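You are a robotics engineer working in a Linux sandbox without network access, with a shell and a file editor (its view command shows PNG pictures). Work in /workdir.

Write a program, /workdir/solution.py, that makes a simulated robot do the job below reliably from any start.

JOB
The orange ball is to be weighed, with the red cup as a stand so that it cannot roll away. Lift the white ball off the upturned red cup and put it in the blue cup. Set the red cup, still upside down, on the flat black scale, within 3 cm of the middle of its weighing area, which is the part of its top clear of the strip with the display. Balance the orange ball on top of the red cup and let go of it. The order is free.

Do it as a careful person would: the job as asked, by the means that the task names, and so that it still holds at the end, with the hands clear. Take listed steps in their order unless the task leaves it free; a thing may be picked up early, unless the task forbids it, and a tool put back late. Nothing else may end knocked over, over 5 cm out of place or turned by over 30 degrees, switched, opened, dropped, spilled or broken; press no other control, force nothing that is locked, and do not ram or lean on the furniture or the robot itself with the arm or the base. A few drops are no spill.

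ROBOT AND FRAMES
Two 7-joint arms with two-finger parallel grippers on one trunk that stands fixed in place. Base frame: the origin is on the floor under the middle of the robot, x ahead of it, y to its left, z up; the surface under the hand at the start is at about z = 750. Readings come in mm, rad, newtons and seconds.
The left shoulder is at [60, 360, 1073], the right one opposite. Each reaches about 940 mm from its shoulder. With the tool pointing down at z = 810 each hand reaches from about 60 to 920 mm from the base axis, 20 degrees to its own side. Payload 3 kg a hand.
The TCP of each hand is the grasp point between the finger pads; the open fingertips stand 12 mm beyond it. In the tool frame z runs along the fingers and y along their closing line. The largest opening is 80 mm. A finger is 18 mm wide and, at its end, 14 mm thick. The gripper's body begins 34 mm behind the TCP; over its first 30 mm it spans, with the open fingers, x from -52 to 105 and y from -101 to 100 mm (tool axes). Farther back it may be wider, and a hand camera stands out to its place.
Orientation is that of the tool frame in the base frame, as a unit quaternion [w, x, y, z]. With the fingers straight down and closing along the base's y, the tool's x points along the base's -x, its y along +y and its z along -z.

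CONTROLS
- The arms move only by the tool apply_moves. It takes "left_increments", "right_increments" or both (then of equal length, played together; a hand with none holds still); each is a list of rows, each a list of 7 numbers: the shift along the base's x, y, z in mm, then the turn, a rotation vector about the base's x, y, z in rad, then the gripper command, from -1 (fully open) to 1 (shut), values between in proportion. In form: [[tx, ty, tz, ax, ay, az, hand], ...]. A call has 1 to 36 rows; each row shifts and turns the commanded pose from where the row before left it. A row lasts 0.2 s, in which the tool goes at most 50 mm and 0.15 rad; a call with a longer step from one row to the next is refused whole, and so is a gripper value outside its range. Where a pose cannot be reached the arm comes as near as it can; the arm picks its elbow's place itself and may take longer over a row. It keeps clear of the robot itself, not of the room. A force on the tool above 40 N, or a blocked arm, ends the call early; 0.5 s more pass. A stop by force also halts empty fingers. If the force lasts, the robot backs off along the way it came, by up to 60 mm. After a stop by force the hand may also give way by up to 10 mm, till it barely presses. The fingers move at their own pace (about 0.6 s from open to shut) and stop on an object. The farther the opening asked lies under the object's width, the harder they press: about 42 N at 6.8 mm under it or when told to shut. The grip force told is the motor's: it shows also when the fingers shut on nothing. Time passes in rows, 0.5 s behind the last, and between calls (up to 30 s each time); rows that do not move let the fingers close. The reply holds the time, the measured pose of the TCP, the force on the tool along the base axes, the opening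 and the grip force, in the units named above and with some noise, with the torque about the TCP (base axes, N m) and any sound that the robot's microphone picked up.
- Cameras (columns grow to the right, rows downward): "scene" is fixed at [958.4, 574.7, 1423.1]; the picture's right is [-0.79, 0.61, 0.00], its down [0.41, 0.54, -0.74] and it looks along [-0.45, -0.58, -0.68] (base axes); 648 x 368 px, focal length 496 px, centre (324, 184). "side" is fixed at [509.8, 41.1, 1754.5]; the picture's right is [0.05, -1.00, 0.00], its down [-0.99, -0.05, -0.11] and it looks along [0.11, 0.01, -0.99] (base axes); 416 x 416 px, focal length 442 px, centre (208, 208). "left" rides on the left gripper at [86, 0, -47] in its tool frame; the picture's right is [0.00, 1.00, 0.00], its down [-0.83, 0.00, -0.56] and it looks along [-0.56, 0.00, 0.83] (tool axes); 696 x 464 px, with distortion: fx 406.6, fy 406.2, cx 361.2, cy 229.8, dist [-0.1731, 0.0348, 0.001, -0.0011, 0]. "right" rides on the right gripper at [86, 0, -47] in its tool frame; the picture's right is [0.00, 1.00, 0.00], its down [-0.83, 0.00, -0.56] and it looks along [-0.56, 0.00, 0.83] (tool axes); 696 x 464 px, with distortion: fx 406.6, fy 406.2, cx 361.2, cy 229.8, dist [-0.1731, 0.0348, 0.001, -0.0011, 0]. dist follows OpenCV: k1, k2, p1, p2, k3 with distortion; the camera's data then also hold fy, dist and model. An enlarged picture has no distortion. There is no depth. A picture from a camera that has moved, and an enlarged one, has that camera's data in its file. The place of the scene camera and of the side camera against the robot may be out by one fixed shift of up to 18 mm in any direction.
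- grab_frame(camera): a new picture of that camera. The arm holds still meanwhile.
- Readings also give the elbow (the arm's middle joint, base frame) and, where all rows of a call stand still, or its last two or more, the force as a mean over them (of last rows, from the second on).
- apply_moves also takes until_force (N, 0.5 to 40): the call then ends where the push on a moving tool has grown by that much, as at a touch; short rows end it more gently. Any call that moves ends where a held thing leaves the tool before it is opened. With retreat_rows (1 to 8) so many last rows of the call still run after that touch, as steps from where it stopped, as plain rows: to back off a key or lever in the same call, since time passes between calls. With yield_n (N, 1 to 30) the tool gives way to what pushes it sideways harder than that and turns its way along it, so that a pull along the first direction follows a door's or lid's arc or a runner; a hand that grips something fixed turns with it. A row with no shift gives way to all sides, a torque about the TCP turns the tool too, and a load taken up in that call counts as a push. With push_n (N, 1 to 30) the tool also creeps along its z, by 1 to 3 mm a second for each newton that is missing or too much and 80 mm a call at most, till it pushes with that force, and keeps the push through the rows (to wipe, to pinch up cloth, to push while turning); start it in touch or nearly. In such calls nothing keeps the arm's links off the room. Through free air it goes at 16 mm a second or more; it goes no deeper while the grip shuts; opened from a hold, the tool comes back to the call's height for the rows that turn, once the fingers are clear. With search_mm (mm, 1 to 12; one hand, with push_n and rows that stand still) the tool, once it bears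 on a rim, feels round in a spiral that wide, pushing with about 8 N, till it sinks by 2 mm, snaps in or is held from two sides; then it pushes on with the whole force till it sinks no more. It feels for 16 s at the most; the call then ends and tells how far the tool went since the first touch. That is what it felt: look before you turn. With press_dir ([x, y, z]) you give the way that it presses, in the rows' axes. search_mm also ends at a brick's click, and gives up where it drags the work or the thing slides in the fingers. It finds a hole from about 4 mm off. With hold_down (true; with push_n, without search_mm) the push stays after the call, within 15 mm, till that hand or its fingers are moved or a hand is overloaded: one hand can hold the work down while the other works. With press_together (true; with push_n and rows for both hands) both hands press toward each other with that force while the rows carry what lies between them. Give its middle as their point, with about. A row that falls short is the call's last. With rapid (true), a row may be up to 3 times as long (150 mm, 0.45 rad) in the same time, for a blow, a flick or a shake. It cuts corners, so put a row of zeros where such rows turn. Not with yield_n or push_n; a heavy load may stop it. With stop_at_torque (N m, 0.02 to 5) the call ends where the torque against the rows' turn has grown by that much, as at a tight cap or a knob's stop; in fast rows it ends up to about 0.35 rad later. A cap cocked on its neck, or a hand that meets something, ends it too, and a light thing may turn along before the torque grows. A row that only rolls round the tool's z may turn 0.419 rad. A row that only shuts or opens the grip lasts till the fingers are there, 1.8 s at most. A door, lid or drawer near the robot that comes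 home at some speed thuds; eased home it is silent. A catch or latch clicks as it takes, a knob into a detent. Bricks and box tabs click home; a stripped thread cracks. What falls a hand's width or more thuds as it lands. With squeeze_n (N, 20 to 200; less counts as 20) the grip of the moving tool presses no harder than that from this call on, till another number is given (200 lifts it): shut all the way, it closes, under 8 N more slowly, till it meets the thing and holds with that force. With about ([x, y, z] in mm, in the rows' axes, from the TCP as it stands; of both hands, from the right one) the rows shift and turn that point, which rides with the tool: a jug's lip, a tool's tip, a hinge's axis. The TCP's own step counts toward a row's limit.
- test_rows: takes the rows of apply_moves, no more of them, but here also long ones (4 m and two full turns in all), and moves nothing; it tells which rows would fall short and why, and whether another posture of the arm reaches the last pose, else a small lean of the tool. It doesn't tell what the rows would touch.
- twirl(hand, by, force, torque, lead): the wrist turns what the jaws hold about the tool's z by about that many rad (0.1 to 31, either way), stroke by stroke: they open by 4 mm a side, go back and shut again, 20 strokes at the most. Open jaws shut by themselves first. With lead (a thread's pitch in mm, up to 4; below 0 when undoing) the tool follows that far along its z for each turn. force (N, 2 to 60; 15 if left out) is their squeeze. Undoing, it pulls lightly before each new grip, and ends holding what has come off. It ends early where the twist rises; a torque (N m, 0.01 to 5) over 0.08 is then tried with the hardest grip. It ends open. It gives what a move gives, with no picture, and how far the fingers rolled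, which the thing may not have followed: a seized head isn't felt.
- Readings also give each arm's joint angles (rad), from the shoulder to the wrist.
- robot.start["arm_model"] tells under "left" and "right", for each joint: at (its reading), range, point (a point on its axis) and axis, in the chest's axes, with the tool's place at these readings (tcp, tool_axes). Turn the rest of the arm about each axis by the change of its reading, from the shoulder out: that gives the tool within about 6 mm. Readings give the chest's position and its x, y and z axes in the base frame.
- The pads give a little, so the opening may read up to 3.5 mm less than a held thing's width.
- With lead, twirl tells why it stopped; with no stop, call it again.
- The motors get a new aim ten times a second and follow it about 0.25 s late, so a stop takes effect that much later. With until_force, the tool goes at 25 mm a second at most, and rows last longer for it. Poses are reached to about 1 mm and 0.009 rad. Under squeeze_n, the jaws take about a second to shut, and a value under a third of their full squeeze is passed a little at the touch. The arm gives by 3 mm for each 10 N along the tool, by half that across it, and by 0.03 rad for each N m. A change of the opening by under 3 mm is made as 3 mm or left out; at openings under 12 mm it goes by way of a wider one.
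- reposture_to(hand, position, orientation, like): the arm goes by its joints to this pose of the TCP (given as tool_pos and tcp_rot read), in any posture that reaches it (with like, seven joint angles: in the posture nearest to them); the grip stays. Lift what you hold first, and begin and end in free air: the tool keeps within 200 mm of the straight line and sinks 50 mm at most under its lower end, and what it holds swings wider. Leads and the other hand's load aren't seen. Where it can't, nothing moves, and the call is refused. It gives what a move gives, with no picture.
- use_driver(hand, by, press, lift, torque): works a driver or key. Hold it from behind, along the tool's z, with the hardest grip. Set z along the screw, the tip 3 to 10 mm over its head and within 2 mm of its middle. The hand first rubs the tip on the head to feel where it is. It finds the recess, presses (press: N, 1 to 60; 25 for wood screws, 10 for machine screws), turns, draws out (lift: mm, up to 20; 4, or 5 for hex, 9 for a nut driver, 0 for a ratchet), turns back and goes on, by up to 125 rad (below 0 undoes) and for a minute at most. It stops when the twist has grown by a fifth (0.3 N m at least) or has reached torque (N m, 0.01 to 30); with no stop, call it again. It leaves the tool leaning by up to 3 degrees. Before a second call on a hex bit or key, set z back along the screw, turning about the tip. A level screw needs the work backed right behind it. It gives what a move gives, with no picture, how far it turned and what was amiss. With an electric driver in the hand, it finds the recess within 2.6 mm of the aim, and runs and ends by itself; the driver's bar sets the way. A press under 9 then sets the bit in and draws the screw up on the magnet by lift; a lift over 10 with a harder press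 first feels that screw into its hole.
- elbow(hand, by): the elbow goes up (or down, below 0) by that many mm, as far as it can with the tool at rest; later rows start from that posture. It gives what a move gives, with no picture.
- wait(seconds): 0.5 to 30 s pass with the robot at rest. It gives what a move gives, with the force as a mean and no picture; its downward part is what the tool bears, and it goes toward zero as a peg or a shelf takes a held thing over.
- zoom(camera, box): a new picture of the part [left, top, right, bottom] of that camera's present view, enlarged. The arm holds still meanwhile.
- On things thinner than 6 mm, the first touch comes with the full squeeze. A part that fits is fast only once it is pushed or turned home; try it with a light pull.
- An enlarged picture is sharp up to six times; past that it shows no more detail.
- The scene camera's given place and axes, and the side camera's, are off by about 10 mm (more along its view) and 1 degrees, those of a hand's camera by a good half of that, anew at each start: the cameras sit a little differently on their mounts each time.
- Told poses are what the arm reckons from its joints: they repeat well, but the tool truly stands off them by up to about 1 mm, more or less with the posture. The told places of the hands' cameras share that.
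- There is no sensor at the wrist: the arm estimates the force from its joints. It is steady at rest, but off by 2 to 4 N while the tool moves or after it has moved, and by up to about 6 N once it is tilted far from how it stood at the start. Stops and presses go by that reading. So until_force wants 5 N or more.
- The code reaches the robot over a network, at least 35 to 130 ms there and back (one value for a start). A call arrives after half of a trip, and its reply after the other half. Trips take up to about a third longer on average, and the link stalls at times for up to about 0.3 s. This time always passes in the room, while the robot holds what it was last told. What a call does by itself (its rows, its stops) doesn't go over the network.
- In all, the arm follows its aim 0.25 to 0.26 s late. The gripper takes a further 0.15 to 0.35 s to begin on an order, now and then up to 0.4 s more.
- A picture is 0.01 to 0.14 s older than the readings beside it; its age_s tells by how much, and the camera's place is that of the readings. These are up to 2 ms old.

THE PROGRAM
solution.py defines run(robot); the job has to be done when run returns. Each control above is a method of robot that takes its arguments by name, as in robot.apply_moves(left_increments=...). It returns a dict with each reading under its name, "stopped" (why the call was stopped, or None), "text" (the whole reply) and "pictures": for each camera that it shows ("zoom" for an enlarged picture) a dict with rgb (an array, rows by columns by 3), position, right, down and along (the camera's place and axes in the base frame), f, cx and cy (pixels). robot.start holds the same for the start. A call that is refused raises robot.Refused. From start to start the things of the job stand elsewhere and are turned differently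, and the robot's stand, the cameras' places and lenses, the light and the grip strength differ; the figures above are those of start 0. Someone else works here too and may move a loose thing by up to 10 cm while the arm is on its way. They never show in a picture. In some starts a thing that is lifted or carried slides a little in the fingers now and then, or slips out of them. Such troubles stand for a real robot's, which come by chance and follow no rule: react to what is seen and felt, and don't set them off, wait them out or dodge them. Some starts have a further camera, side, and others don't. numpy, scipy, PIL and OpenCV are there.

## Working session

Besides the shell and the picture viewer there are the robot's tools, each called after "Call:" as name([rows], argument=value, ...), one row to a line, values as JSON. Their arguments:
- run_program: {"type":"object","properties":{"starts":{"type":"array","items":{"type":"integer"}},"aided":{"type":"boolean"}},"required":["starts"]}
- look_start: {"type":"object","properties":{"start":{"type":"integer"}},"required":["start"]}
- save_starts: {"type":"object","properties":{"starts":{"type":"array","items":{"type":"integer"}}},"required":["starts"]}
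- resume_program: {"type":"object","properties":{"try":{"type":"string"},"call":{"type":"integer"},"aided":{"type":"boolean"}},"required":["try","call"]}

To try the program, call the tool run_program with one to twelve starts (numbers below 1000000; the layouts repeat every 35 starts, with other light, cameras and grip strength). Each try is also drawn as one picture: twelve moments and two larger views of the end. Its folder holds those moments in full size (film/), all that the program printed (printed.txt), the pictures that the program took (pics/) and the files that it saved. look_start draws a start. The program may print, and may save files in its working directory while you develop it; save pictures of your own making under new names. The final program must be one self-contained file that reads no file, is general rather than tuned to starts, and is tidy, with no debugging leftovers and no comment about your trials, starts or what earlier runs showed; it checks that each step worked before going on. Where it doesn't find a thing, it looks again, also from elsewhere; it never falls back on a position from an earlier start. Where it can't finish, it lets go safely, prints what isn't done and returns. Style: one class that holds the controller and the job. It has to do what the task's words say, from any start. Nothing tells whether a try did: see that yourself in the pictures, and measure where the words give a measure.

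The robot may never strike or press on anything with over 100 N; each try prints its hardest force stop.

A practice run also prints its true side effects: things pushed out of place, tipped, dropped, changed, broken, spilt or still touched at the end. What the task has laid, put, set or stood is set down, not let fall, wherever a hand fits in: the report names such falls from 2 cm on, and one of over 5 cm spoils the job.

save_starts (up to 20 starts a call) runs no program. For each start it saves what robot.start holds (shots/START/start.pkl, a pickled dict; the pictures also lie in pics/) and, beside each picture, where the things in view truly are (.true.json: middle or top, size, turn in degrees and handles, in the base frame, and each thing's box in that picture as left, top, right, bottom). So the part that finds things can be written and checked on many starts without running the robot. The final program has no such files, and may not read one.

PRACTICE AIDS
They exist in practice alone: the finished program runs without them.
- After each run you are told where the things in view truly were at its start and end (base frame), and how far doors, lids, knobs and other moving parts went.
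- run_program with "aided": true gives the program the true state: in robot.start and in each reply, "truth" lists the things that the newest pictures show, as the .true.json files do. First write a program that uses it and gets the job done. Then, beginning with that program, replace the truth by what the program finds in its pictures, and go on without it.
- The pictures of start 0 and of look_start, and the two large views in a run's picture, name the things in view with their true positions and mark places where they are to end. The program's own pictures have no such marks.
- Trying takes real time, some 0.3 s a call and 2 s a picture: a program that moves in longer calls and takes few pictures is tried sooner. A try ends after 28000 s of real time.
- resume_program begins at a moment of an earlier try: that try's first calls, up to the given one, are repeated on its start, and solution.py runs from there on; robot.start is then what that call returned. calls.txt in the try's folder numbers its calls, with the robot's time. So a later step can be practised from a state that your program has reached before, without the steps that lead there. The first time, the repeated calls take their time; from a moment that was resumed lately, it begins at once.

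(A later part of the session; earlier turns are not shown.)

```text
truly, at the start (base frame, mm): table tennis ball middle [637.0, 270.0, 816.0], turned -90.0 degrees; small plastic cup middle [507.0, -57.0, 772.0], turned 68.0 degrees; small plastic cup middle [637.0, 270.0, 774.0], turned -90.0 degrees; bench scale pan top [628.0, -260.0, 768.0], turned -90.0 degrees; table tennis ball middle [615.0, 5.0, 774.0], turned -90.0 degrees; upturned red cup top [637.0, 270.0, 796.0], turned -90.0 degrees; table tennis ball middle [598.0, -80.0, 774.0], turned -90.0 degrees; yellow link wire middle [631.0, 356.0, 755.0]; ball tray middle [610.0, -40.0, 764.0], turned -90.0 degrees; bench scale middle [610.0, -260.0, 759.0], turned -90.0 degrees; white return wire middle [639.0, 377.0, 754.0]; bench scale tare button middle [524.0, -315.0, 769.0], slid to -0.0 (shut 0.0, open 2.0); motor shaft middle [689.0, 401.0, 778.0], turned to -0.0 degrees (shut 0.0, open 360.0); three-wire connector middle [699.0, 302.0, 753.0], turned -18.0 degrees; taped wire joint middle [591.0, 446.0, 755.0], turned -104.0 degrees; small plastic cup middle [730.0, -90.0, 772.0], turned -90.0 degrees
truly, at the end (base frame, mm): table tennis ball middle [508.0, -57.0, 772.0], turned -102.0 degrees; small plastic cup middle [508.0, -57.0, 772.0], turned 68.0 degrees; small plastic cup middle [631.0, -259.0, 790.0], turned -90.0 degrees; bench scale pan top [628.0, -260.0, 768.0], turned -90.0 degrees; table tennis ball middle [631.0, -259.0, 832.0], turned -150.0 degrees; upturned red cup top [631.0, -259.0, 812.0], turned -90.0 degrees; cleaning cloth middle [350.0, -468.0, 753.0], its own corners [[242.0, -377.0, 756.0], [257.0, -575.0, 754.0], [456.0, -559.0, 753.0], [441.0, -360.0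, 753.0]], 100% lying open; battery tester spring contact middle [558.0, -423.0, 775.0], slid to -0.0 (shut 0.0, open 4.0); bench scale tare button middle [524.0, -315.0, 769.0], slid to -0.0 (shut 0.0, open 2.0); battery tester slider middle [558.0, -491.0, 779.0], slid to -0.0 (shut 0.0, open 12.0); battery tester middle [580.0, -460.0, 767.0], turned -90.0 degrees; taped wire joint middle [591.0, 446.0, 755.0], turned -104.0 degrees; yellow link wire middle [631.0, 356.0, 755.0]; white return wire middle [639.0, 377.0, 754.0]; bench scale middle [610.0, -260.0, 759.0], turned -90.0 degrees; stepper motor middle [698.0, 405.0, 762.0], turned -70.0 degrees
truly, parts that move: bench scale tare button slides from 0 (shut) to 2 (open) mm: -0 at the start, -0 to -0 on the way, -0 at the end; motor shaft turns from 0 (shut) to 360 (open) degrees: -0 at the start, -0 to -0 on the way, -0 at the end; battery tester slider slides from 0 (shut) to 12 (open) mm: -0 at the start, -0 to -0 on the way, -0 at the end; tool box clasp turns from 0 (shut) to 80 (open) degrees: 0 at the start, 0 to 0 on the way, 0 at the end; tool box handle turns from 0 (shut) to 90 (open) degrees: -0 at the start, -0 to -0 on the way, -0 at the end; tool box lid turns from 0 (shut) to 100 (open) degrees: -0 at the start, -0 to -0 on the way, -0 at the end; second left parts cabinet drawer slides from 0 (shut) to 125 (open) mm: 0 at the start, 0 to 0 on the way, 0 at the end; third left parts cabinet drawer slides from 0 (shut) to 125 (open) mm: 0 at the start, 0 to 0 on the way, 0 at the end
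Done: the white ball in the blue cup
Done: the red cup upside down in the middle of the scale
Done: the orange ball on top of the red cup

start 1022: the program ran to its end; ended at 216 s after 144 calls; force stops 0; side effects: none; picture: runs/014_start1022/film.png
truly, at the start (base frame, mm): table tennis ball middle [637.0, 320.0, 816.0], turned -90.0 degrees; small plastic cup middle [507.0, 51.0, 772.0], turned 175.0 degrees; small plastic cup middle [637.0, 320.0, 774.0], turned -90.0 degrees; bench scale pan top [628.0, -210.0, 768.0], turned -90.0 degrees; table tennis ball middle [615.0, 55.0, 774.0], turned -90.0 degrees; upturned red cup top [637.0, 320.0, 796.0], turned -90.0 degrees; table tennis ball middle [598.0, -30.0, 774.0], turned -90.0 degrees; bench scale middle [610.0, -210.0, 759.0], turned -90.0 degrees; ball tray middle [610.0, 10.0, 764.0], turned -90.0 degrees; bench scale tare button middle [524.0, -265.0, 769.0], slid to -0.0 (shut 0.0, open 2.0); small plastic cup middle [730.0, -40.0, 772.0], turned -90.0 degrees; tool box clasp middle [791.0, 9.0, 825.0], turned to 0.0 degrees (shut 0.0, open 80.0); top left parts cabinet drawer middle [887.0, -190.0, 998.0], slid to 0.0 (shut 0.0, open 125.0); second left parts cabinet drawer middle [887.0, -190.0, 925.0], slid to 0.0 (shut 0.0, open 125.0); tool box handle middle [850.0, 5.0, 846.0], turned to -0.0 degrees (shut 0.0, open 90.0); top second parts cabinet drawer middle [887.0, -287.0, 998.0], slid to 0.0 (shut 0.0, open 125.0)
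truly, at the end (base frame, mm): table tennis ball middle [507.0, 51.0, 771.0], turned -105.0 degrees; small plastic cup middle [507.0, 51.0, 772.0], turned 175.0 degrees; small plastic cup middle [627.0, -212.0, 790.0], turned -90.0 degrees; bench scale pan top [628.0, -210.0, 768.0], turned -90.0 degrees; table tennis ball middle [627.0, -213.0, 832.0], turned -30.0 degrees; upturned red cup top [627.0, -212.0, 812.0], turned -90.0 degrees; cleaning cloth middle [350.0, -418.0, 753.0], its own corners [[242.0, -327.0, 756.0], [257.0, -525.0, 754.0], [456.0, -509.0, 753.0], [441.0, -310.0, 753.0]], 100% lying open; battery tester slider middle [558.0, -441.0, 779.0], slid to -0.0 (shut 0.0, open 12.0); battery tester spring contact middle [558.0, -373.0, 775.0], slid to -0.0 (shut 0.0, open 4.0); bench scale tare button middle [524.0, -265.0, 769.0], slid to -0.0 (shut 0.0, open 2.0); battery tester middle [580.0, -410.0, 767.0], turned -90.0 degrees; taped wire joint middle [591.0, 496.0, 755.0], turned -104.0 degrees; barrel power plug middle [570.0, 547.0, 761.0], turned -124.0 degrees; barrel power jack middle [596.0, 529.0, 760.0], turned -124.0 degrees; yellow link wire middle [631.0, 406.0, 755.0]; white return wire middle [639.0, 427.0, 754.0]
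truly, parts that move: bench scale tare button slides from 0 (shut) to 2 (open) mm: -0 at the start, -0 to -0 on the way, -0 at the end; tool box clasp turns from 0 (shut) to 80 (open) degrees: 0 at the start, 0 to 0 on the way, 0 at the end; top left parts cabinet drawer slides from 0 (shut) to 125 (open) mm: 0 at the start, 0 to 0 on the way, 0 at the end; second left parts cabinet drawer slides from 0 (shut) to 125 (open) mm: 0 at the start, 0 to 0 on the way, 0 at the end; tool box handle turns from 0 (shut) to 90 (open) degrees: -0 at the start, -0 to -0 on the way, -0 at the end; top second parts cabinet drawer slides from 0 (shut) to 125 (open) mm: 0 at the start, 0 to 0 on the way, 0 at the end; battery tester slider slides from 0 (shut) to 12 (open) mm: -0 at the start, -0 to -0 on the way, -0 at the end; motor shaft turns from 0 (shut) to 360 (open) degrees: -0 at the start, -0 to -0 on the way, -0 at the end
Done: the white ball in the blue cup
Done: the red cup upside down in the middle of the scale
Done: the orange ball on top of the red cup

start 1023: the program ran to its end; ended at 267 s after 161 calls; force stops 0; side effects: none; picture: runs/014_start1023/film.png
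truly, at the start (base frame, mm): table tennis ball middle [687.0, 270.0, 816.0], turned -90.0 degrees; small plastic cup middle [770.0, 25.0, 772.0], turned -149.0 degrees; small plastic cup middle [687.0, 270.0, 774.0], turned -90.0 degrees; bench scale pan top [678.0, -260.0, 768.0], turned -90.0 degrees; table tennis ball middle [665.0, 5.0, 774.0], turned -90.0 degrees; upturned red cup top [687.0, 270.0, 796.0], turned -90.0 degrees; table tennis ball middle [648.0, -80.0, 774.0], turned -90.0 degrees; bench scale middle [660.0, -260.0, 759.0], turned -90.0 degrees; bench scale tare button middle [574.0, -315.0, 769.0], slid to -0.0 (shut 0.0, open 2.0); top left parts cabinet drawer middle [937.0, -240.0, 998.0], slid to 0.0 (shut 0.0, open 125.0); ball tray middle [660.0, -40.0, 764.0], turned -90.0 degrees; small plastic cup middle [780.0, -90.0, 772.0], turned -90.0 degrees; second left parts cabinet drawer middle [937.0, -240.0, 925.0], slid to 0.0 (shut 0.0, open 125.0); top second parts cabinet drawer middle [937.0, -337.0, 998.0], slid to 0.0 (shut 0.0, open 125.0); tool box clasp middle [841.0, -41.0, 825.0], turned to 0.0 degrees (shut 0.0, open 80.0); aa battery middle [939.0, -338.0, 988.0], turned 0.0 degrees
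truly, at the end (base frame, mm): table tennis ball middle [770.0, 25.0, 772.0], turned -106.0 degrees; small plastic cup middle [770.0, 25.0, 772.0], turned -149.0 degrees; small plastic cup middle [677.0, -261.0, 790.0], turned -71.0 degrees; bench scale pan top [678.0, -260.0, 768.0], turned -90.0 degrees; table tennis ball middle [678.0, -261.0, 832.0], turned -30.0 degrees; upturned red cup top [677.0, -261.0, 812.0], turned -71.0 degrees; cleaning cloth middle [400.0, -468.0, 753.0], its own corners [[292.0, -377.0, 756.0], [307.0, -576.0, 754.0], [506.0, -559.0, 753.0], [491.0, -360.0, 753.0]], 100% lying open; bench scale tare button middle [574.0, -315.0, 769.0], slid to -0.0 (shut 0.0, open 2.0); battery tester spring contact middle [608.0, -423.0, 775.0], slid to -0.0 (shut 0.0, open 4.0); battery tester slider middle [608.0, -491.0, 779.0], slid to -0.0 (shut 0.0, open 12.0); battery tester middle [630.0, -460.0, 767.0], turned -90.0 degrees; yellow link wire middle [681.0, 356.0, 755.0]; white return wire middle [689.0, 377.0, 754.0]; bench scale middle [660.0, -260.0, 759.0], turned -90.0 degrees; battery middle [755.0, -422.0, 757.0], turned 84.0 degrees; green bus wire middle [759.0, 409.0, 758.0]
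truly, parts that move: bench scale tare button slides from 0 (shut) to 2 (open) mm: -0 at the start, -0 to -0 on the way, -0 at the end; top left parts cabinet drawer slides from 0 (shut) to 125 (open) mm: 0 at the start, 0 to 0 on the way, 0 at the end; second left parts cabinet drawer slides from 0 (shut) to 125 (open) mm: 0 at the start, 0 to 0 on the way, 0 at the end; top second parts cabinet drawer slides from 0 (shut) to 125 (open) mm: 0 at the start, 0 to 0 on the way, 0 at the end; tool box clasp turns from 0 (shut) to 80 (open) degrees: 0 at the start, 0 to 0 on the way, 0 at the end; battery tester spring contact slides from 0 (shut) to 4 (open) mm: -0 at the start, -0 to -0 on the way, -0 at the end; battery tester slider slides from 0 (shut) to 12 (open) mm: -0 at the start, -0 to -0 on the way, -0 at the end; motor shaft turns from 0 (shut) to 360 (open) degrees: -0 at the start, -0 to -0 on the way, -0 at the end
The red cup has left the fingers.
The red cup has left the fingers.
Done: the white ball in the blue cup
Done: the red cup upside down in the middle of the scale
Done: the orange ball on top of the red cup

start 1024: the program ran to its end; ended at 207 s after 141 calls; force stops 0; side effects: none; picture: runs/014_start1024/film.png
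truly, at the start (base frame, mm): table tennis ball middle [637.0, 220.0, 816.0], turned -90.0 degrees; small plastic cup middle [515.0, 29.0, 772.0], turned -93.0 degrees; small plastic cup middle [637.0, 220.0, 774.0], turned -90.0 degrees; bench scale pan top [628.0, -310.0, 768.0], turned -90.0 degrees; table tennis ball middle [615.0, -45.0, 774.0], turned -90.0 degrees; upturned red cup top [637.0, 220.0, 796.0], turned -90.0 degrees; top left parts cabinet drawer middle [887.0, -290.0, 998.0], slid to 0.0 (shut 0.0, open 125.0); top second parts cabinet drawer middle [887.0, -387.0, 998.0], slid to 0.0 (shut 0.0, open 125.0); yellow link wire middle [631.0, 306.0, 755.0]; motor shaft middle [689.0, 351.0, 778.0], turned to -0.0 degrees (shut 0.0, open 360.0); bench scale middle [610.0, -310.0, 759.0], turned -90.0 degrees; second left parts cabinet drawer middle [887.0, -290.0, 925.0], slid to 0.0 (shut 0.0, open 125.0); aa battery middle [889.0, -388.0, 988.0], turned 0.0 degrees; three-wire connector middle [699.0, 252.0, 753.0], turned -18.0 degrees; white return wire middle [639.0, 327.0, 754.0]; stepper motor middle [698.0, 355.0, 762.0], turned -70.0 degrees
truly, at the end (base frame, mm): table tennis ball middle [515.0, 29.0, 773.0], turned -102.0 degrees; small plastic cup middle [515.0, 29.0, 772.0], turned -93.0 degrees; small plastic cup middle [627.0, -311.0, 790.0], turned -90.0 degrees; bench scale pan top [628.0, -310.0, 768.0], turned -90.0 degrees; table tennis ball middle [627.0, -311.0, 832.0], turned -30.0 degrees; upturned red cup top [627.0, -311.0, 812.0], turned -90.0 degrees; bench scale tare button middle [524.0, -365.0, 769.0], slid to -0.0 (shut 0.0, open 2.0); cleaning cloth middle [350.0, -518.0, 753.0], its own corners [[242.0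, -427.0, 756.0], [257.0, -625.0, 754.0], [456.0, -609.0, 753.0], [441.0, -410.0, 753.0]], 100% lying open; battery tester spring contact middle [558.0, -473.0, 775.0], slid to -0.0 (shut 0.0, open 4.0); battery tester slider middle [558.0, -541.0, 779.0], slid to -0.0 (shut 0.0, open 12.0); taped wire joint middle [591.0, 396.0, 755.0], turned -104.0 degrees; battery tester middle [580.0, -510.0, 767.0], turned -90.0 degrees; bench scale middle [610.0, -310.0, 759.0], turned -90.0 degrees; yellow link wire middle [631.0, 306.0, 755.0]; white return wire middle [639.0, 327.0, 754.0]; motor shaft middle [689.0, 351.0, 778.0], turned to -0.0 degrees (shut 0.0, open 360.0)
truly, parts that move: top left parts cabinet drawer slides from 0 (shut) to 125 (open) mm: 0 at the start, 0 to 0 on the way, 0 at the end; top second parts cabinet drawer slides from 0 (shut) to 125 (open) mm: 0 at the start, 0 to 0 on the way, 0 at the end; motor shaft turns from 0 (shut) to 360 (open) degrees: -0 at the start, -0 to -0 on the way, -0 at the end; second left parts cabinet drawer slides from 0 (shut) to 125 (open) mm: 0 at the start, 0 to 0 on the way, 0 at the end; bench scale tare button slides from 0 (shut) to 2 (open) mm: -0 at the start, -0 to -0 on the way, -0 at the end; battery tester spring contact slides from 0 (shut) to 4 (open) mm: -0 at the start, -0 to -0 on the way, -0 at the end; battery tester slider slides from 0 (shut) to 12 (open) mm: -0 at the start, -0 to -0 on the way, -0 at the end; tool box clasp turns from 0 (shut) to 80 (open) degrees: 0 at the start, 0 to 0 on the way, 0 at the end
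Done: the white ball in the blue cup
Done: the red cup upside down in the middle of the scale
Done: the orange ball on top of the red cup

start 1025: the program ran to its end; ended at 217 s after 142 calls; force stops 0; side effects: none; picture: runs/014_start1025/film.png
truly, at the start (base frame, mm): table tennis ball middle [637.0, 320.0, 816.0], turned -90.0 degrees; small plastic cup middle [672.0, 173.0, 772.0], turned -35.0 degrees; small plastic cup middle [637.0, 320.0, 774.0], turned -90.0 degrees; bench scale pan top [628.0, -210.0, 768.0], turned -90.0 degrees; table tennis ball middle [615.0, 55.0, 774.0], turned -90.0 degrees; upturned red cup top [637.0, 320.0, 796.0], turned -90.0 degrees; table tennis ball middle [598.0, -30.0, 774.0], turned -90.0 degrees; ball tray middle [610.0, 10.0, 764.0], turned -90.0 degrees; yellow link wire middle [631.0, 406.0, 755.0]; motor shaft middle [689.0, 451.0, 778.0], turned to -0.0 degrees (shut 0.0, open 360.0); white return wire middle [639.0, 427.0, 754.0]; taped wire joint middle [591.0, 496.0, 755.0], turned -104.0 degrees; spare wire connector middle [593.0, 511.0, 753.0], turned -148.0 degrees; barrel power jack middle [596.0, 529.0, 760.0], turned -124.0 degrees; barrel power plug middle [570.0, 547.0, 761.0], turned -124.0 degrees; stepper motor middle [698.0, 455.0, 762.0], turned -70.0 degrees
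truly, at the end (base frame, mm): table tennis ball middle [670.0, 173.0, 772.0], turned -91.0 degrees; small plastic cup middle [670.0, 173.0, 772.0], turned -35.0 degrees; small plastic cup middle [625.0, -210.0, 790.0], turned -90.0 degrees; bench scale pan top [628.0, -210.0, 768.0], turned -90.0 degrees; table tennis ball middle [625.0, -210.0, 832.0], turned -30.0 degrees; upturned red cup top [625.0, -210.0, 812.0], turned -90.0 degrees; cleaning cloth middle [350.0, -418.0, 753.0], its own corners [[242.0, -327.0, 756.0], [257.0, -525.0, 754.0], [456.0, -509.0, 753.0], [441.0, -310.0, 753.0]], 100% lying open; battery tester slider middle [558.0, -441.0, 779.0], slid to -0.0 (shut 0.0, open 12.0); battery tester spring contact middle [558.0, -373.0, 775.0], slid to -0.0 (shut 0.0, open 4.0); bench scale tare button middle [524.0, -265.0, 769.0], slid to -0.0 (shut 0.0, open 2.0); battery tester middle [580.0, -410.0, 767.0], turned -90.0 degrees; taped wire joint middle [591.0, 496.0, 755.0], turned -104.0 degrees; barrel power jack middle [596.0, 529.0, 760.0], turned -124.0 degrees; yellow link wire middle [631.0, 406.0, 755.0]; white return wire middle [639.0, 427.0, 754.0]; motor shaft middle [689.0, 451.0, 778.0], turned to -0.0 degrees (shut 0.0, open 360.0)
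truly, parts that move: motor shaft turns from 0 (shut) to 360 (open) degrees: -0 at the start, -0 to -0 on the way, -0 at the end; bench scale tare button slides from 0 (shut) to 2 (open) mm: -0 at the start, -0 to -0 on the way, -0 at the end; tool box clasp turns from 0 (shut) to 80 (open) degrees: 0 at the start, 0 to 0 on the way, 0 at the end; tool box handle turns from 0 (shut) to 90 (open) degrees: -0 at the start, -0 to -0 on the way, -0 at the end; second left parts cabinet drawer slides from 0 (shut) to 125 (open) mm: 0 at the start, 0 to 0 on the way, 0 at the end; tool box lid turns from 0 (shut) to 100 (open) degrees: -0 at the start, -0 to -0 on the way, -0 at the end; third left parts cabinet drawer slides from 0 (shut) to 125 (open) mm: 0 at the start, 0 to 0 on the way, 0 at the end; top left parts cabinet drawer slides from 0 (shut) to 125 (open) mm: 0 at the start, 0 to 0 on the way, 0 at the end
Done: the white ball in the blue cup
Done: the red cup upside down in the middle of the scale
Done: the orange ball on top of the red cup

start 1026: the program ran to its end; ended at 240 s after 145 calls; force stops 0; side effects: none; picture: runs/014_start1026/film.png
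truly, at the start (base frame, mm): table tennis ball middle [687.0, 320.0, 816.0], turned -90.0 degrees; small plastic cup middle [869.0, 161.0, 772.0], turned 66.0 degrees; small plastic cup middle [687.0, 320.0, 774.0], turned -90.0 degrees; bench scale pan top [678.0, -210.0, 768.0], turned -90.0 degrees; table tennis ball middle [665.0, 55.0, 774.0], turned -90.0 degrees; upturned red cup top [687.0, 320.0, 796.0], turned -90.0 degrees; top left parts cabinet drawer middle [937.0, -189.0, 998.0], slid to 0.0 (shut 0.0, open 125.0); second left parts cabinet drawer middle [937.0, -189.0, 925.0], slid to 0.0 (shut 0.0, open 125.0); table tennis ball middle [648.0, -30.0, 774.0], turned -90.0 degrees; tool box clasp middle [841.0, 9.0, 825.0], turned to 0.0 degrees (shut 0.0, open 80.0); top second parts cabinet drawer middle [937.0, -286.0, 998.0], slid to 0.0 (shut 0.0, open 125.0); aa battery middle [939.0, -288.0, 988.0], turned 0.0 degrees; small plastic cup middle [780.0, -40.0, 772.0], turned -90.0 degrees; bench scale middle [660.0, -210.0, 759.0], turned -90.0 degrees; tool box handle middle [900.0, 5.0, 846.0], turned to -0.0 degrees (shut 0.0, open 90.0); ball tray middle [660.0, 10.0, 764.0], turned -90.0 degrees
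truly, at the end (base frame, mm): table tennis ball middle [869.0, 161.0, 773.0], turned -162.0 degrees; small plastic cup middle [869.0, 161.0, 772.0], turned 66.0 degrees; small plastic cup middle [676.0, -210.0, 790.0], turned -90.0 degrees; bench scale pan top [678.0, -210.0, 768.0], turned -90.0 degrees; table tennis ball middle [676.0, -210.0, 832.0], turned -30.0 degrees; upturned red cup top [676.0, -210.0, 812.0], turned -90.0 degrees; cleaning cloth middle [400.0, -418.0, 753.0], its own corners [[292.0, -327.0, 756.0], [307.0, -525.0, 754.0], [506.0, -509.0, 753.0], [491.0, -310.0, 753.0]], 100% lying open; battery tester slider middle [608.0, -441.0, 779.0], slid to -0.0 (shut 0.0, open 12.0); bench scale tare button middle [574.0, -265.0, 769.0], slid to -0.0 (shut 0.0, open 2.0); battery tester middle [630.0, -410.0, 767.0], turned -90.0 degrees; barrel power plug middle [620.0, 547.0, 761.0], turned -124.0 degrees; taped wire joint middle [641.0, 496.0, 755.0], turned -104.0 degrees; barrel power jack middle [646.0, 529.0, 760.0], turned -124.0 degrees; yellow link wire middle [681.0, 406.0, 755.0]; white return wire middle [689.0, 427.0, 754.0]; bench scale middle [660.0, -210.0, 759.0], turned -90.0 degrees
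truly, parts that move: top left parts cabinet drawer slides from 0 (shut) to 125 (open) mm: 0 at the start, 0 to 0 on the way, 0 at the end; second left parts cabinet drawer slides from 0 (shut) to 125 (open) mm: 0 at the start, 0 to 0 on the way, 0 at the end; tool box clasp turns from 0 (shut) to 80 (open) degrees: 0 at the start, 0 to 0 on the way, 0 at the end; top second parts cabinet drawer slides from 0 (shut) to 125 (open) mm: 0 at the start, 0 to 0 on the way, 0 at the end; tool box handle turns from 0 (shut) to 90 (open) degrees: -0 at the start, -0 to -0 on the way, -0 at the end; battery tester slider slides from 0 (shut) to 12 (open) mm: -0 at the start, -0 to -0 on the way, -0 at the end; battery tester spring contact slides from 0 (shut) to 4 (open) mm: -0 at the start, -0 to -0 on the way, -0 at the end; bench scale tare button slides from 0 (shut) to 2 (open) mm: -0 at the start, -0 to -0 on the way, -0 at the end
Done: the white ball in the blue cup
Done: the red cup upside down in the middle of the scale
Done: the orange ball on top of the red cup
```

View /workdir/runs/014_start1023/film.png

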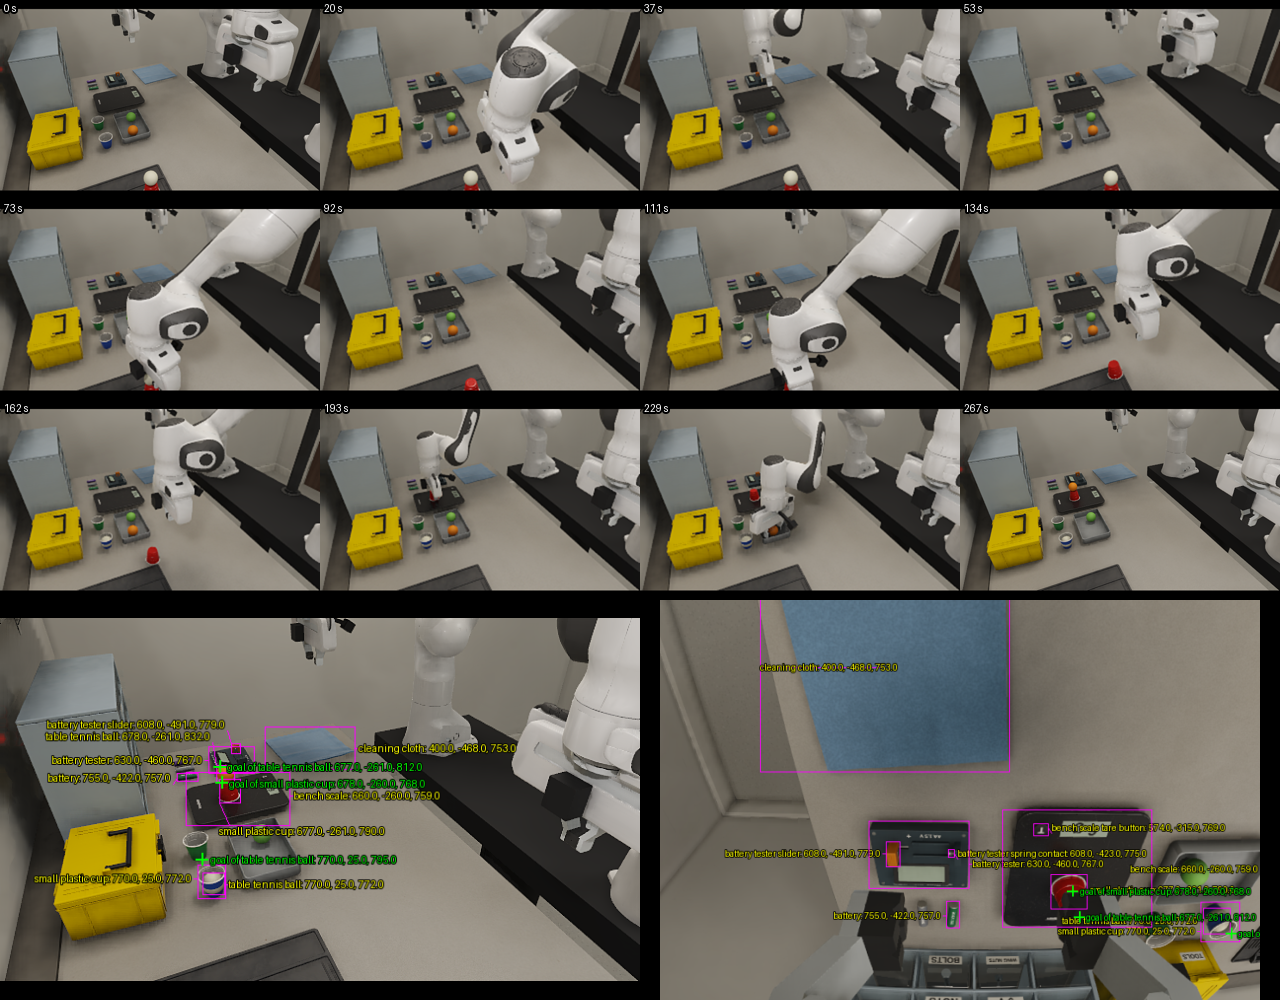

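```bash
cd /workdir && awk 'NR>=68 && NR<=125' runs/014_start1023/calls.txt | cut -c1-170 | grep -v grab_frame | head -60; ls runs/014_start1023/pics | wc -l
```

```text
69 105.6 s apply_moves
70 108.7 s apply_moves
72 111.1 s apply_moves
73 112.7 s apply_moves
74 115.2 s apply_moves
75 116.8 s wait
76 117.8 s apply_moves
77 121.1 s apply_moves
78 123.2 s apply_moves
80 126.2 s apply_moves
81 129.1 s apply_moves
83 131.5 s apply_moves
85 133.8 s apply_moves
86 135.0 s apply_moves
87 136.1 s apply_moves
89 137.4 s apply_moves
90 140.6 s apply_moves
92 142.9 s apply_moves
93 144.6 s apply_moves
94 146.6 s apply_moves
95 148.3 s wait
96 149.3 s apply_moves
97 152.6 s apply_moves
98 154.6 s apply_moves
100 157.4 s apply_moves
101 160.3 s apply_moves
103 162.4 s apply_moves
105 165.9 s apply_moves
106 167.5 s apply_moves
107 172.5 s apply_moves
108 173.5 s apply_moves
110 174.9 s apply_moves
111 178.0 s apply_moves
113 180.6 s apply_moves
114 182.2 s apply_moves
115 183.5 s apply_moves
116 189.1 s apply_moves
118 190.8 s apply_moves
119 193.3 s apply_moves
120 195.0 s wait
121 196.2 s apply_moves
122 198.0 s apply_moves
123 199.1 s apply_moves
124 201.3 s apply_moves
112
```

Call:
run_program(starts=[1027,1028,1029,1030,1031,1032,1033,1034,1035,1036,1037,1038])

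```text
start 1027: the program ran to its end; ended at 219 s after 139 calls; force stops 0; side effects: none; picture: runs/015_start1027/film.png
truly, at the start (base frame, mm): table tennis ball middle [737.0, 220.0, 816.0], turned -90.0 degrees; small plastic cup middle [862.0, 60.0, 772.0], turned -58.0 degrees; small plastic cup middle [737.0, 220.0, 774.0], turned -90.0 degrees; bench scale pan top [728.0, -310.0, 768.0], turned -90.0 degrees; table tennis ball middle [715.0, -45.0, 774.0], turned -90.0 degrees; upturned red cup top [737.0, 220.0, 796.0], turned -90.0 degrees; table tennis ball middle [698.0, -130.0, 774.0], turned -90.0 degrees; bench scale tare button middle [624.0, -365.0, 769.0], slid to -0.0 (shut 0.0, open 2.0); bench scale middle [710.0, -310.0, 759.0], turned -90.0 degrees; yellow link wire middle [731.0, 306.0, 755.0]; ball tray middle [710.0, -90.0, 764.0], turned -90.0 degrees; white return wire middle [739.0, 327.0, 754.0]; taped wire joint middle [691.0, 396.0, 755.0], turned -104.0 degrees; spare wire connector middle [693.0, 411.0, 753.0], turned -148.0 degrees; motor shaft middle [789.0, 351.0, 778.0], turned to -0.0 degrees (shut 0.0, open 360.0); barrel power jack middle [696.0, 429.0, 760.0], turned -124.0 degrees
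truly, at the end (base frame, mm): table tennis ball middle [863.0, 60.0, 773.0], turned -93.0 degrees; small plastic cup middle [863.0, 60.0, 772.0], turned -58.0 degrees; small plastic cup middle [726.0, -311.0, 790.0], turned -90.0 degrees; bench scale pan top [728.0, -310.0, 768.0], turned -90.0 degrees; table tennis ball middle [727.0, -311.0, 832.0], turned -30.0 degrees; upturned red cup top [726.0, -311.0, 812.0], turned -90.0 degrees; cleaning cloth middle [450.0, -518.0, 753.0], its own corners [[342.0, -427.0, 756.0], [357.0, -626.0, 754.0], [556.0, -609.0, 753.0], [541.0, -410.0, 753.0]], 100% lying open; bench scale tare button middle [624.0, -365.0, 769.0], slid to -0.0 (shut 0.0, open 2.0); battery tester slider middle [658.0, -541.0, 779.0], slid to -0.0 (shut 0.0, open 12.0); barrel power jack middle [696.0, 429.0, 760.0], turned -124.0 degrees; battery tester middle [680.0, -510.0, 767.0], turned -90.0 degrees; bench scale middle [710.0, -310.0, 759.0], turned -90.0 degrees; yellow link wire middle [731.0, 306.0, 755.0]; white return wire middle [739.0, 327.0, 754.0]; motor power cord middle [663.0, 642.0, 758.0]
truly, parts that move: bench scale tare button slides from 0 (shut) to 2 (open) mm: -0 at the start, -0 to -0 on the way, -0 at the end; motor shaft turns from 0 (shut) to 360 (open) degrees: -0 at the start, -0 to -0 on the way, -0 at the end; battery tester slider slides from 0 (shut) to 12 (open) mm: -0 at the start, -0 to -0 on the way, -0 at the end; tool box clasp turns from 0 (shut) to 80 (open) degrees: 0 at the start, 0 to 0 on the way, 0 at the end; tool box handle turns from 0 (shut) to 90 (open) degrees: -0 at the start, -0 to -0 on the way, -0 at the end; tool box lid turns from 0 (shut) to 100 (open) degrees: -0 at the start, -0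 to -0 on the way, -0 at the end; third left parts cabinet drawer slides from 0 (shut) to 125 (open) mm: 0 at the start, 0 to 0 on the way, 0 at the end; bottom left parts cabinet drawer slides from 0 (shut) to 125 (open) mm: 0 at the start, 0 to 0 on the way, 0 at the end
Done: the white ball in the blue cup
Done: the red cup upside down in the middle of the scale
Done: the orange ball on top of the red cup

start 1028: the program ran to its end; ended at 241 s after 152 calls; force stops 0; side effects: none; picture: runs/015_start1028/film.png
truly, at the start (base frame, mm): table tennis ball middle [637.0, 270.0, 816.0], turned -90.0 degrees; small plastic cup middle [606.0, 108.0, 772.0], turned -139.0 degrees; small plastic cup middle [637.0, 270.0, 774.0], turned -90.0 degrees; bench scale pan top [628.0, -260.0, 768.0], turned -90.0 degrees; table tennis ball middle [615.0, 5.0, 774.0], turned -90.0 degrees; upturned red cup top [637.0, 270.0, 796.0], turned -90.0 degrees; table tennis ball middle [598.0, -80.0, 774.0], turned -90.0 degrees; yellow link wire middle [631.0, 356.0, 755.0]; white return wire middle [639.0, 377.0, 754.0]; motor shaft middle [689.0, 401.0, 778.0], turned to -0.0 degrees (shut 0.0, open 360.0); bench scale middle [610.0, -260.0, 759.0], turned -90.0 degrees; bench scale tare button middle [524.0, -315.0, 769.0], slid to -0.0 (shut 0.0, open 2.0); three-wire connector middle [699.0, 302.0, 753.0], turned -18.0 degrees; ball tray middle [610.0, -40.0, 764.0], turned -90.0 degrees; taped wire joint middle [591.0, 446.0, 755.0], turned -104.0 degrees; stepper motor middle [698.0, 405.0, 762.0], turned -70.0 degrees
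truly, at the end (base frame, mm): table tennis ball middle [606.0, 108.0, 772.0], turned -104.0 degrees; small plastic cup middle [606.0, 108.0, 772.0], turned -139.0 degrees; small plastic cup middle [628.0, -260.0, 790.0], turned -90.0 degrees; bench scale pan top [628.0, -260.0, 768.0], turned -90.0 degrees; table tennis ball middle [629.0, -259.0, 832.0], turned -30.0 degrees; upturned red cup top [628.0, -260.0, 812.0], turned -90.0 degrees; cleaning cloth middle [350.0, -468.0, 753.0], its own corners [[242.0, -377.0, 756.0], [257.0, -575.0, 754.0], [456.0, -559.0, 753.0], [441.0, -360.0, 753.0]], 100% lying open; battery tester spring contact middle [558.0, -423.0, 775.0], slid to -0.0 (shut 0.0, open 4.0); bench scale tare button middle [524.0, -315.0, 769.0], slid to -0.0 (shut 0.0, open 2.0); battery tester slider middle [558.0, -491.0, 779.0], slid to -0.0 (shut 0.0, open 12.0); battery tester middle [580.0, -460.0, 767.0], turned -90.0 degrees; barrel power plug middle [570.0, 497.0, 761.0], turned -124.0 degrees; taped wire joint middle [591.0, 446.0, 755.0], turned -104.0 degrees; barrel power jack middle [596.0, 479.0, 760.0], turned -124.0 degrees; yellow link wire middle [631.0, 356.0, 755.0]; white return wire middle [639.0, 377.0, 754.0]
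truly, parts that move: motor shaft turns from 0 (shut) to 360 (open) degrees: -0 at the start, -0 to -0 on the way, -0 at the end; bench scale tare button slides from 0 (shut) to 2 (open) mm: -0 at the start, -0 to -0 on the way, -0 at the end; battery tester slider slides from 0 (shut) to 12 (open) mm: -0 at the start, -0 to -0 on the way, -0 at the end; tool box clasp turns from 0 (shut) to 80 (open) degrees: 0 at the start, 0 to 0 on the way, 0 at the end; tool box handle turns from 0 (shut) to 90 (open) degrees: -0 at the start, -0 to -0 on the way, -0 at the end; second left parts cabinet drawer slides from 0 (shut) to 125 (open) mm: 0 at the start, 0 to 0 on the way, 0 at the end; tool box lid turns from 0 (shut) to 100 (open) degrees: -0 at the start, -0 to -0 on the way, -0 at the end; top left parts cabinet drawer slides from 0 (shut) to 125 (open) mm: 0 at the start, 0 to 0 on the way, 0 at the end
Done: the white ball in the blue cup
Done: the red cup upside down in the middle of the scale
Done: the orange ball on top of the red cup

start 1029: the program ran to its end; ended at 276 s after 163 calls; force stops 0; side effects: none; picture: runs/015_start1029/film.png
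truly, at the start (base frame, mm): table tennis ball middle [737.0, 320.0, 816.0], turned -90.0 degrees; small plastic cup middle [862.0, 160.0, 772.0], turned 23.0 degrees; small plastic cup middle [737.0, 320.0, 774.0], turned -90.0 degrees; bench scale pan top [728.0, -210.0, 768.0], turned -90.0 degrees; table tennis ball middle [715.0, 55.0, 774.0], turned -90.0 degrees; upturned red cup top [737.0, 320.0, 796.0], turned -90.0 degrees; table tennis ball middle [698.0, -30.0, 774.0], turned -90.0 degrees; bench scale tare button middle [624.0, -265.0, 769.0], slid to -0.0 (shut 0.0, open 2.0); bench scale middle [710.0, -210.0, 759.0], turned -90.0 degrees; ball tray middle [710.0, 10.0, 764.0], turned -90.0 degrees; yellow link wire middle [731.0, 406.0, 755.0]; taped wire joint middle [691.0, 496.0, 755.0], turned -104.0 degrees; white return wire middle [739.0, 427.0, 754.0]; barrel power plug middle [670.0, 547.0, 761.0], turned -124.0 degrees; small plastic cup middle [830.0, -40.0, 772.0], turned -90.0 degrees; barrel power jack middle [696.0, 529.0, 760.0], turned -124.0 degrees
truly, at the end (base frame, mm): table tennis ball middle [862.0, 160.0, 771.0], turned -75.0 degrees; small plastic cup middle [862.0, 160.0, 772.0], turned 23.0 degrees; small plastic cup middle [726.0, -211.0, 790.0], turned -90.0 degrees; bench scale pan top [728.0, -210.0, 768.0], turned -90.0 degrees; table tennis ball middle [727.0, -210.0, 832.0], turned -30.0 degrees; upturned red cup top [726.0, -211.0, 812.0], turned -90.0 degrees; cleaning cloth middle [450.0, -418.0, 753.0], its own corners [[342.0, -327.0, 756.0], [357.0, -526.0, 754.0], [556.0, -509.0, 753.0], [541.0, -310.0, 753.0]], 100% lying open; battery tester slider middle [658.0, -441.0, 779.0], slid to -0.0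 (shut 0.0, open 12.0); bench scale tare button middle [624.0, -265.0, 769.0], slid to -0.0 (shut 0.0, open 2.0); battery tester middle [680.0, -410.0, 767.0], turned -90.0 degrees; barrel power plug middle [670.0, 547.0, 761.0], turned -124.0 degrees; taped wire joint middle [691.0, 496.0, 755.0], turned -104.0 degrees; barrel power jack middle [696.0, 529.0, 760.0], turned -124.0 degrees; yellow link wire middle [731.0, 406.0, 755.0]; white return wire middle [739.0, 427.0, 754.0]
truly, parts that move: bench scale tare button slides from 0 (shut) to 2 (open) mm: -0 at the start, -0 to -0 on the way, -0 at the end; battery tester slider slides from 0 (shut) to 12 (open) mm: -0 at the start, -0 to -0 on the way, -0 at the end; motor shaft turns from 0 (shut) to 360 (open) degrees: -0 at the start, -0 to -0 on the way, -0 at the end; tool box clasp turns from 0 (shut) to 80 (open) degrees: 0 at the start, 0 to 0 on the way, 0 at the end; tool box handle turns from 0 (shut) to 90 (open) degrees: -0 at the start, -0 to -0 on the way, -0 at the end; tool box lid turns from 0 (shut) to 100 (open) degrees: -0 at the start, -0 to -0 on the way, -0 at the end; top left parts cabinet drawer slides from 0 (shut) to 125 (open) mm: 0 at the start, 0 to 0 on the way, 0 at the end; second left parts cabinet drawer slides from 0 (shut) to 125 (open) mm: 0 at the start, 0 to 0 on the way, 0 at the end
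The red cup has left the fingers.
Done: the white ball in the blue cup
Done: the red cup upside down in the middle of the scale
Done: the orange ball on top of the red cup

start 1030: the program ran to its end; ended at 239 s after 148 calls; force stops 0; side effects: none; picture: runs/015_start1030/film.png
truly, at the start (base frame, mm): table tennis ball middle [687.0, 270.0, 816.0], turned -90.0 degrees; small plastic cup middle [535.0, 1.0, 772.0], turned -80.0 degrees; small plastic cup middle [687.0, 270.0, 774.0], turned -90.0 degrees; bench scale pan top [678.0, -260.0, 768.0], turned -90.0 degrees; table tennis ball middle [665.0, 5.0, 774.0], turned -90.0 degrees; upturned red cup top [687.0, 270.0, 796.0], turned -90.0 degrees; yellow link wire middle [681.0, 356.0, 755.0]; white return wire middle [689.0, 377.0, 754.0]; bench scale tare button middle [574.0, -315.0, 769.0], slid to -0.0 (shut 0.0, open 2.0); motor shaft middle [739.0, 401.0, 778.0], turned to -0.0 degrees (shut 0.0, open 360.0); taped wire joint middle [641.0, 446.0, 755.0], turned -104.0 degrees; three-wire connector middle [749.0, 302.0, 753.0], turned -18.0 degrees; spare wire connector middle [643.0, 461.0, 753.0], turned -148.0 degrees; stepper motor middle [748.0, 405.0, 762.0], turned -70.0 degrees; barrel power jack middle [646.0, 479.0, 760.0], turned -124.0 degrees; table tennis ball middle [648.0, -80.0, 774.0], turned -90.0 degrees
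truly, at the end (base frame, mm): table tennis ball middle [535.0, 1.0, 772.0], turned -77.0 degrees; small plastic cup middle [535.0, 1.0, 772.0], turned -80.0 degrees; small plastic cup middle [683.0, -261.0, 790.0], turned -90.0 degrees; bench scale pan top [678.0, -260.0, 768.0], turned -90.0 degrees; table tennis ball middle [683.0, -262.0, 832.0], turned -30.0 degrees; upturned red cup top [683.0, -261.0, 812.0], turned -90.0 degrees; cleaning cloth middle [400.0, -468.0, 753.0], its own corners [[292.0, -377.0, 756.0], [307.0, -576.0, 754.0], [506.0, -559.0, 753.0], [491.0, -360.0, 753.0]], 100% lying open; bench scale tare button middle [574.0, -315.0, 769.0], slid to -0.0 (shut 0.0, open 2.0); battery tester spring contact middle [608.0, -423.0, 775.0], slid to -0.0 (shut 0.0, open 4.0); battery tester slider middle [608.0, -491.0, 779.0], slid to -0.0 (shut 0.0, open 12.0); battery tester middle [630.0, -460.0, 767.0], turned -90.0 degrees; barrel power jack middle [646.0, 479.0, 760.0], turned -124.0 degrees; yellow link wire middle [681.0, 356.0, 755.0]; bench scale middle [660.0, -260.0, 759.0], turned -90.0 degrees; white return wire middle [689.0, 377.0, 754.0]; stepper motor middle [748.0, 405.0, 762.0], turned -70.0 degrees
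truly, parts that move: bench scale tare button slides from 0 (shut) to 2 (open) mm: -0 at the start, -0 to -0 on the way, -0 at the end; motor shaft turns from 0 (shut) to 360 (open) degrees: -0 at the start, -0 to -0 on the way, -0 at the end; battery tester slider slides from 0 (shut) to 12 (open) mm: -0 at the start, -0 to -0 on the way, -0 at the end; tool box clasp turns from 0 (shut) to 80 (open) degrees: 0 at the start, 0 to 0 on the way, 0 at the end; tool box handle turns from 0 (shut) to 90 (open) degrees: -0 at the start, -0 to -0 on the way, -0 at the end; tool box lid turns from 0 (shut) to 100 (open) degrees: -0 at the start, -0 to -0 on the way, -0 at the end; second left parts cabinet drawer slides from 0 (shut) to 125 (open) mm: 0 at the start, 0 to 0 on the way, 0 at the end; third left parts cabinet drawer slides from 0 (shut) to 125 (open) mm: 0 at the start, 0 to 0 on the way, 0 at the end
Done: the white ball in the blue cup
Done: the red cup upside down in the middle of the scale
Done: the orange ball on top of the red cup

start 1031: the program ran to its end; ended at 228 s after 145 calls; force stops 0; side effects: none; picture: runs/015_start1031/film.png
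truly, at the start (base frame, mm): table tennis ball middle [687.0, 320.0, 816.0], turned -90.0 degrees; small plastic cup middle [843.0, 164.0, 772.0], turned -147.0 degrees; small plastic cup middle [687.0, 320.0, 774.0], turned -90.0 degrees; bench scale pan top [678.0, -210.0, 768.0], turned -90.0 degrees; table tennis ball middle [665.0, 55.0, 774.0], turned -90.0 degrees; upturned red cup top [687.0, 320.0, 796.0], turned -90.0 degrees; taped wire joint middle [641.0, 496.0, 755.0], turned -104.0 degrees; barrel power plug middle [620.0, 547.0, 761.0], turned -124.0 degrees; spare wire connector middle [643.0, 511.0, 753.0], turned -148.0 degrees; yellow link wire middle [681.0, 406.0, 755.0]; barrel power jack middle [646.0, 529.0, 760.0], turned -124.0 degrees; white return wire middle [689.0, 427.0, 754.0]; motor shaft middle [739.0, 452.0, 778.0], turned to -0.0 degrees (shut 0.0, open 360.0); red spare wire middle [680.0, 534.0, 759.0]; brown extension wire middle [685.0, 531.0, 760.0]; orange extension wire middle [684.0, 533.0, 760.0]
truly, at the end (base frame, mm): table tennis ball middle [843.0, 164.0, 771.0], turned -134.0 degrees; small plastic cup middle [843.0, 164.0, 772.0], turned -147.0 degrees; small plastic cup middle [677.0, -211.0, 790.0], turned -90.0 degrees; bench scale pan top [678.0, -210.0, 768.0], turned -90.0 degrees; table tennis ball middle [676.0, -211.0, 832.0], turned -30.0 degrees; upturned red cup top [677.0, -211.0, 812.0], turned -90.0 degrees; cleaning cloth middle [400.0, -418.0, 753.0], its own corners [[292.0, -327.0, 756.0], [307.0, -525.0, 754.0], [506.0, -509.0, 753.0], [491.0, -310.0, 753.0]], 100% lying open; battery tester slider middle [608.0, -441.0, 779.0], slid to -0.0 (shut 0.0, open 12.0); battery tester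 spring contact middle [608.0, -373.0, 775.0], slid to -0.0 (shut 0.0, open 4.0); bench scale tare button middle [574.0, -265.0, 769.0], slid to -0.0 (shut 0.0, open 2.0); battery tester middle [630.0, -410.0, 767.0], turned -90.0 degrees; barrel power jack middle [646.0, 529.0, 760.0], turned -124.0 degrees; yellow link wire middle [681.0, 406.0, 755.0]; white return wire middle [689.0, 427.0, 754.0]; bench scale middle [660.0, -210.0, 759.0], turned -90.0 degrees; stepper motor middle [748.0, 455.0, 762.0], turned -70.0 degrees
truly, parts that move: motor shaft turns from 0 (shut) to 360 (open) degrees: -0 at the start, -0 to -0 on the way, -0 at the end; battery tester slider slides from 0 (shut) to 12 (open) mm: -0 at the start, -0 to -0 on the way, -0 at the end; bench scale tare button slides from 0 (shut) to 2 (open) mm: -0 at the start, -0 to -0 on the way, -0 at the end; tool box clasp turns from 0 (shut) to 80 (open) degrees: 0 at the start, 0 to 0 on the way, 0 at the end; tool box handle turns from 0 (shut) to 90 (open) degrees: -0 at the start, -0 to -0 on the way, -0 at the end; tool box lid turns from 0 (shut) to 100 (open) degrees: -0 at the start, -0 to -0 on the way, -0 at the end; second left parts cabinet drawer slides from 0 (shut) to 125 (open) mm: 0 at the start, 0 to 0 on the way, 0 at the end; third left parts cabinet drawer slides from 0 (shut) to 125 (open) mm: 0 at the start, 0 to 0 on the way, 0 at the end
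Done: the white ball in the blue cup
Done: the red cup upside down in the middle of the scale
Done: the orange ball on top of the red cup

start 1032: the program ran to its end; ended at 233 s after 145 calls; force stops 0; side effects: none; picture: runs/015_start1032/film.png
truly, at the start (base frame, mm): table tennis ball middle [687.0, 320.0, 816.0], turned -90.0 degrees; small plastic cup middle [814.0, 146.0, 772.0], turned -1.0 degrees; small plastic cup middle [687.0, 320.0, 774.0], turned -90.0 degrees; bench scale pan top [678.0, -210.0, 768.0], turned -90.0 degrees; table tennis ball middle [665.0, 55.0, 774.0], turned -90.0 degrees; upturned red cup top [687.0, 320.0, 796.0], turned -90.0 degrees; table tennis ball middle [648.0, -30.0, 774.0], turned -90.0 degrees; bench scale middle [660.0, -210.0, 759.0], turned -90.0 degrees; bench scale tare button middle [574.0, -265.0, 769.0], slid to -0.0 (shut 0.0, open 2.0); ball tray middle [660.0, 10.0, 764.0], turned -90.0 degrees; small plastic cup middle [780.0, -40.0, 772.0], turned -90.0 degrees; tool box clasp middle [841.0, 9.0, 825.0], turned to 0.0 degrees (shut 0.0, open 80.0); top left parts cabinet drawer middle [937.0, -190.0, 998.0], slid to 0.0 (shut 0.0, open 125.0); second left parts cabinet drawer middle [937.0, -190.0, 925.0], slid to 0.0 (shut 0.0, open 125.0); tool box handle middle [900.0, 5.0, 846.0], turned to -0.0 degrees (shut 0.0, open 90.0); battery tester middle [630.0, -410.0, 767.0], turned -90.0 degrees
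truly, at the end (base frame, mm): table tennis ball middle [814.0, 145.0, 772.0], turned -102.0 degrees; small plastic cup middle [814.0, 145.0, 772.0], turned -1.0 degrees; small plastic cup middle [675.0, -211.0, 790.0], turned -90.0 degrees; bench scale pan top [678.0, -210.0, 768.0], turned -90.0 degrees; table tennis ball middle [676.0, -211.0, 832.0], turned -29.0 degrees; upturned red cup top [675.0, -211.0, 812.0], turned -90.0 degrees; cleaning cloth middle [400.0, -418.0, 753.0], its own corners [[292.0, -327.0, 756.0], [307.0, -526.0, 754.0], [506.0, -509.0, 753.0], [491.0, -310.0, 753.0]], 100% lying open; battery tester slider middle [608.0, -441.0, 779.0], slid to -0.0 (shut 0.0, open 12.0); battery tester spring contact middle [608.0, -373.0, 775.0], slid to -0.0 (shut 0.0, open 4.0); bench scale tare button middle [574.0, -265.0, 769.0], slid to -0.0 (shut 0.0, open 2.0); battery tester middle [630.0, -410.0, 767.0], turned -90.0 degrees; barrel power plug middle [620.0, 547.0, 761.0], turned -124.0 degrees; taped wire joint middle [641.0, 496.0, 755.0], turned -104.0 degrees; barrel power jack middle [646.0, 529.0, 760.0], turned -124.0 degrees; yellow link wire middle [681.0, 406.0, 755.0]; white return wire middle [689.0, 427.0, 754.0]
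truly, parts that move: bench scale tare button slides from 0 (shut) to 2 (open) mm: -0 at the start, -0 to -0 on the way, -0 at the end; tool box clasp turns from 0 (shut) to 80 (open) degrees: 0 at the start, 0 to 0 on the way, 0 at the end; top left parts cabinet drawer slides from 0 (shut) to 125 (open) mm: 0 at the start, 0 to 0 on the way, 0 at the end; second left parts cabinet drawer slides from 0 (shut) to 125 (open) mm: 0 at the start, 0 to 0 on the way, 0 at the end; tool box handle turns from 0 (shut) to 90 (open) degrees: -0 at the start, -0 to -0 on the way, -0 at the end; battery tester slider slides from 0 (shut) to 12 (open) mm: -0 at the start, -0 to -0 on the way, -0 at the end; motor shaft turns from 0 (shut) to 360 (open) degrees: -0 at the start, -0 to -0 on the way, -0 at the end; tool box lid turns from 0 (shut) to 100 (open) degrees: -0 at the start, -0 to -0 on the way, -0 at the end
Done: the white ball in the blue cup
Done: the red cup upside down in the middle of the scale
Done: the orange ball on top of the red cup

start 1033: the program ran to its end; ended at 238 s after 145 calls; force stops 0; side effects: none; picture: runs/015_start1033/film.png
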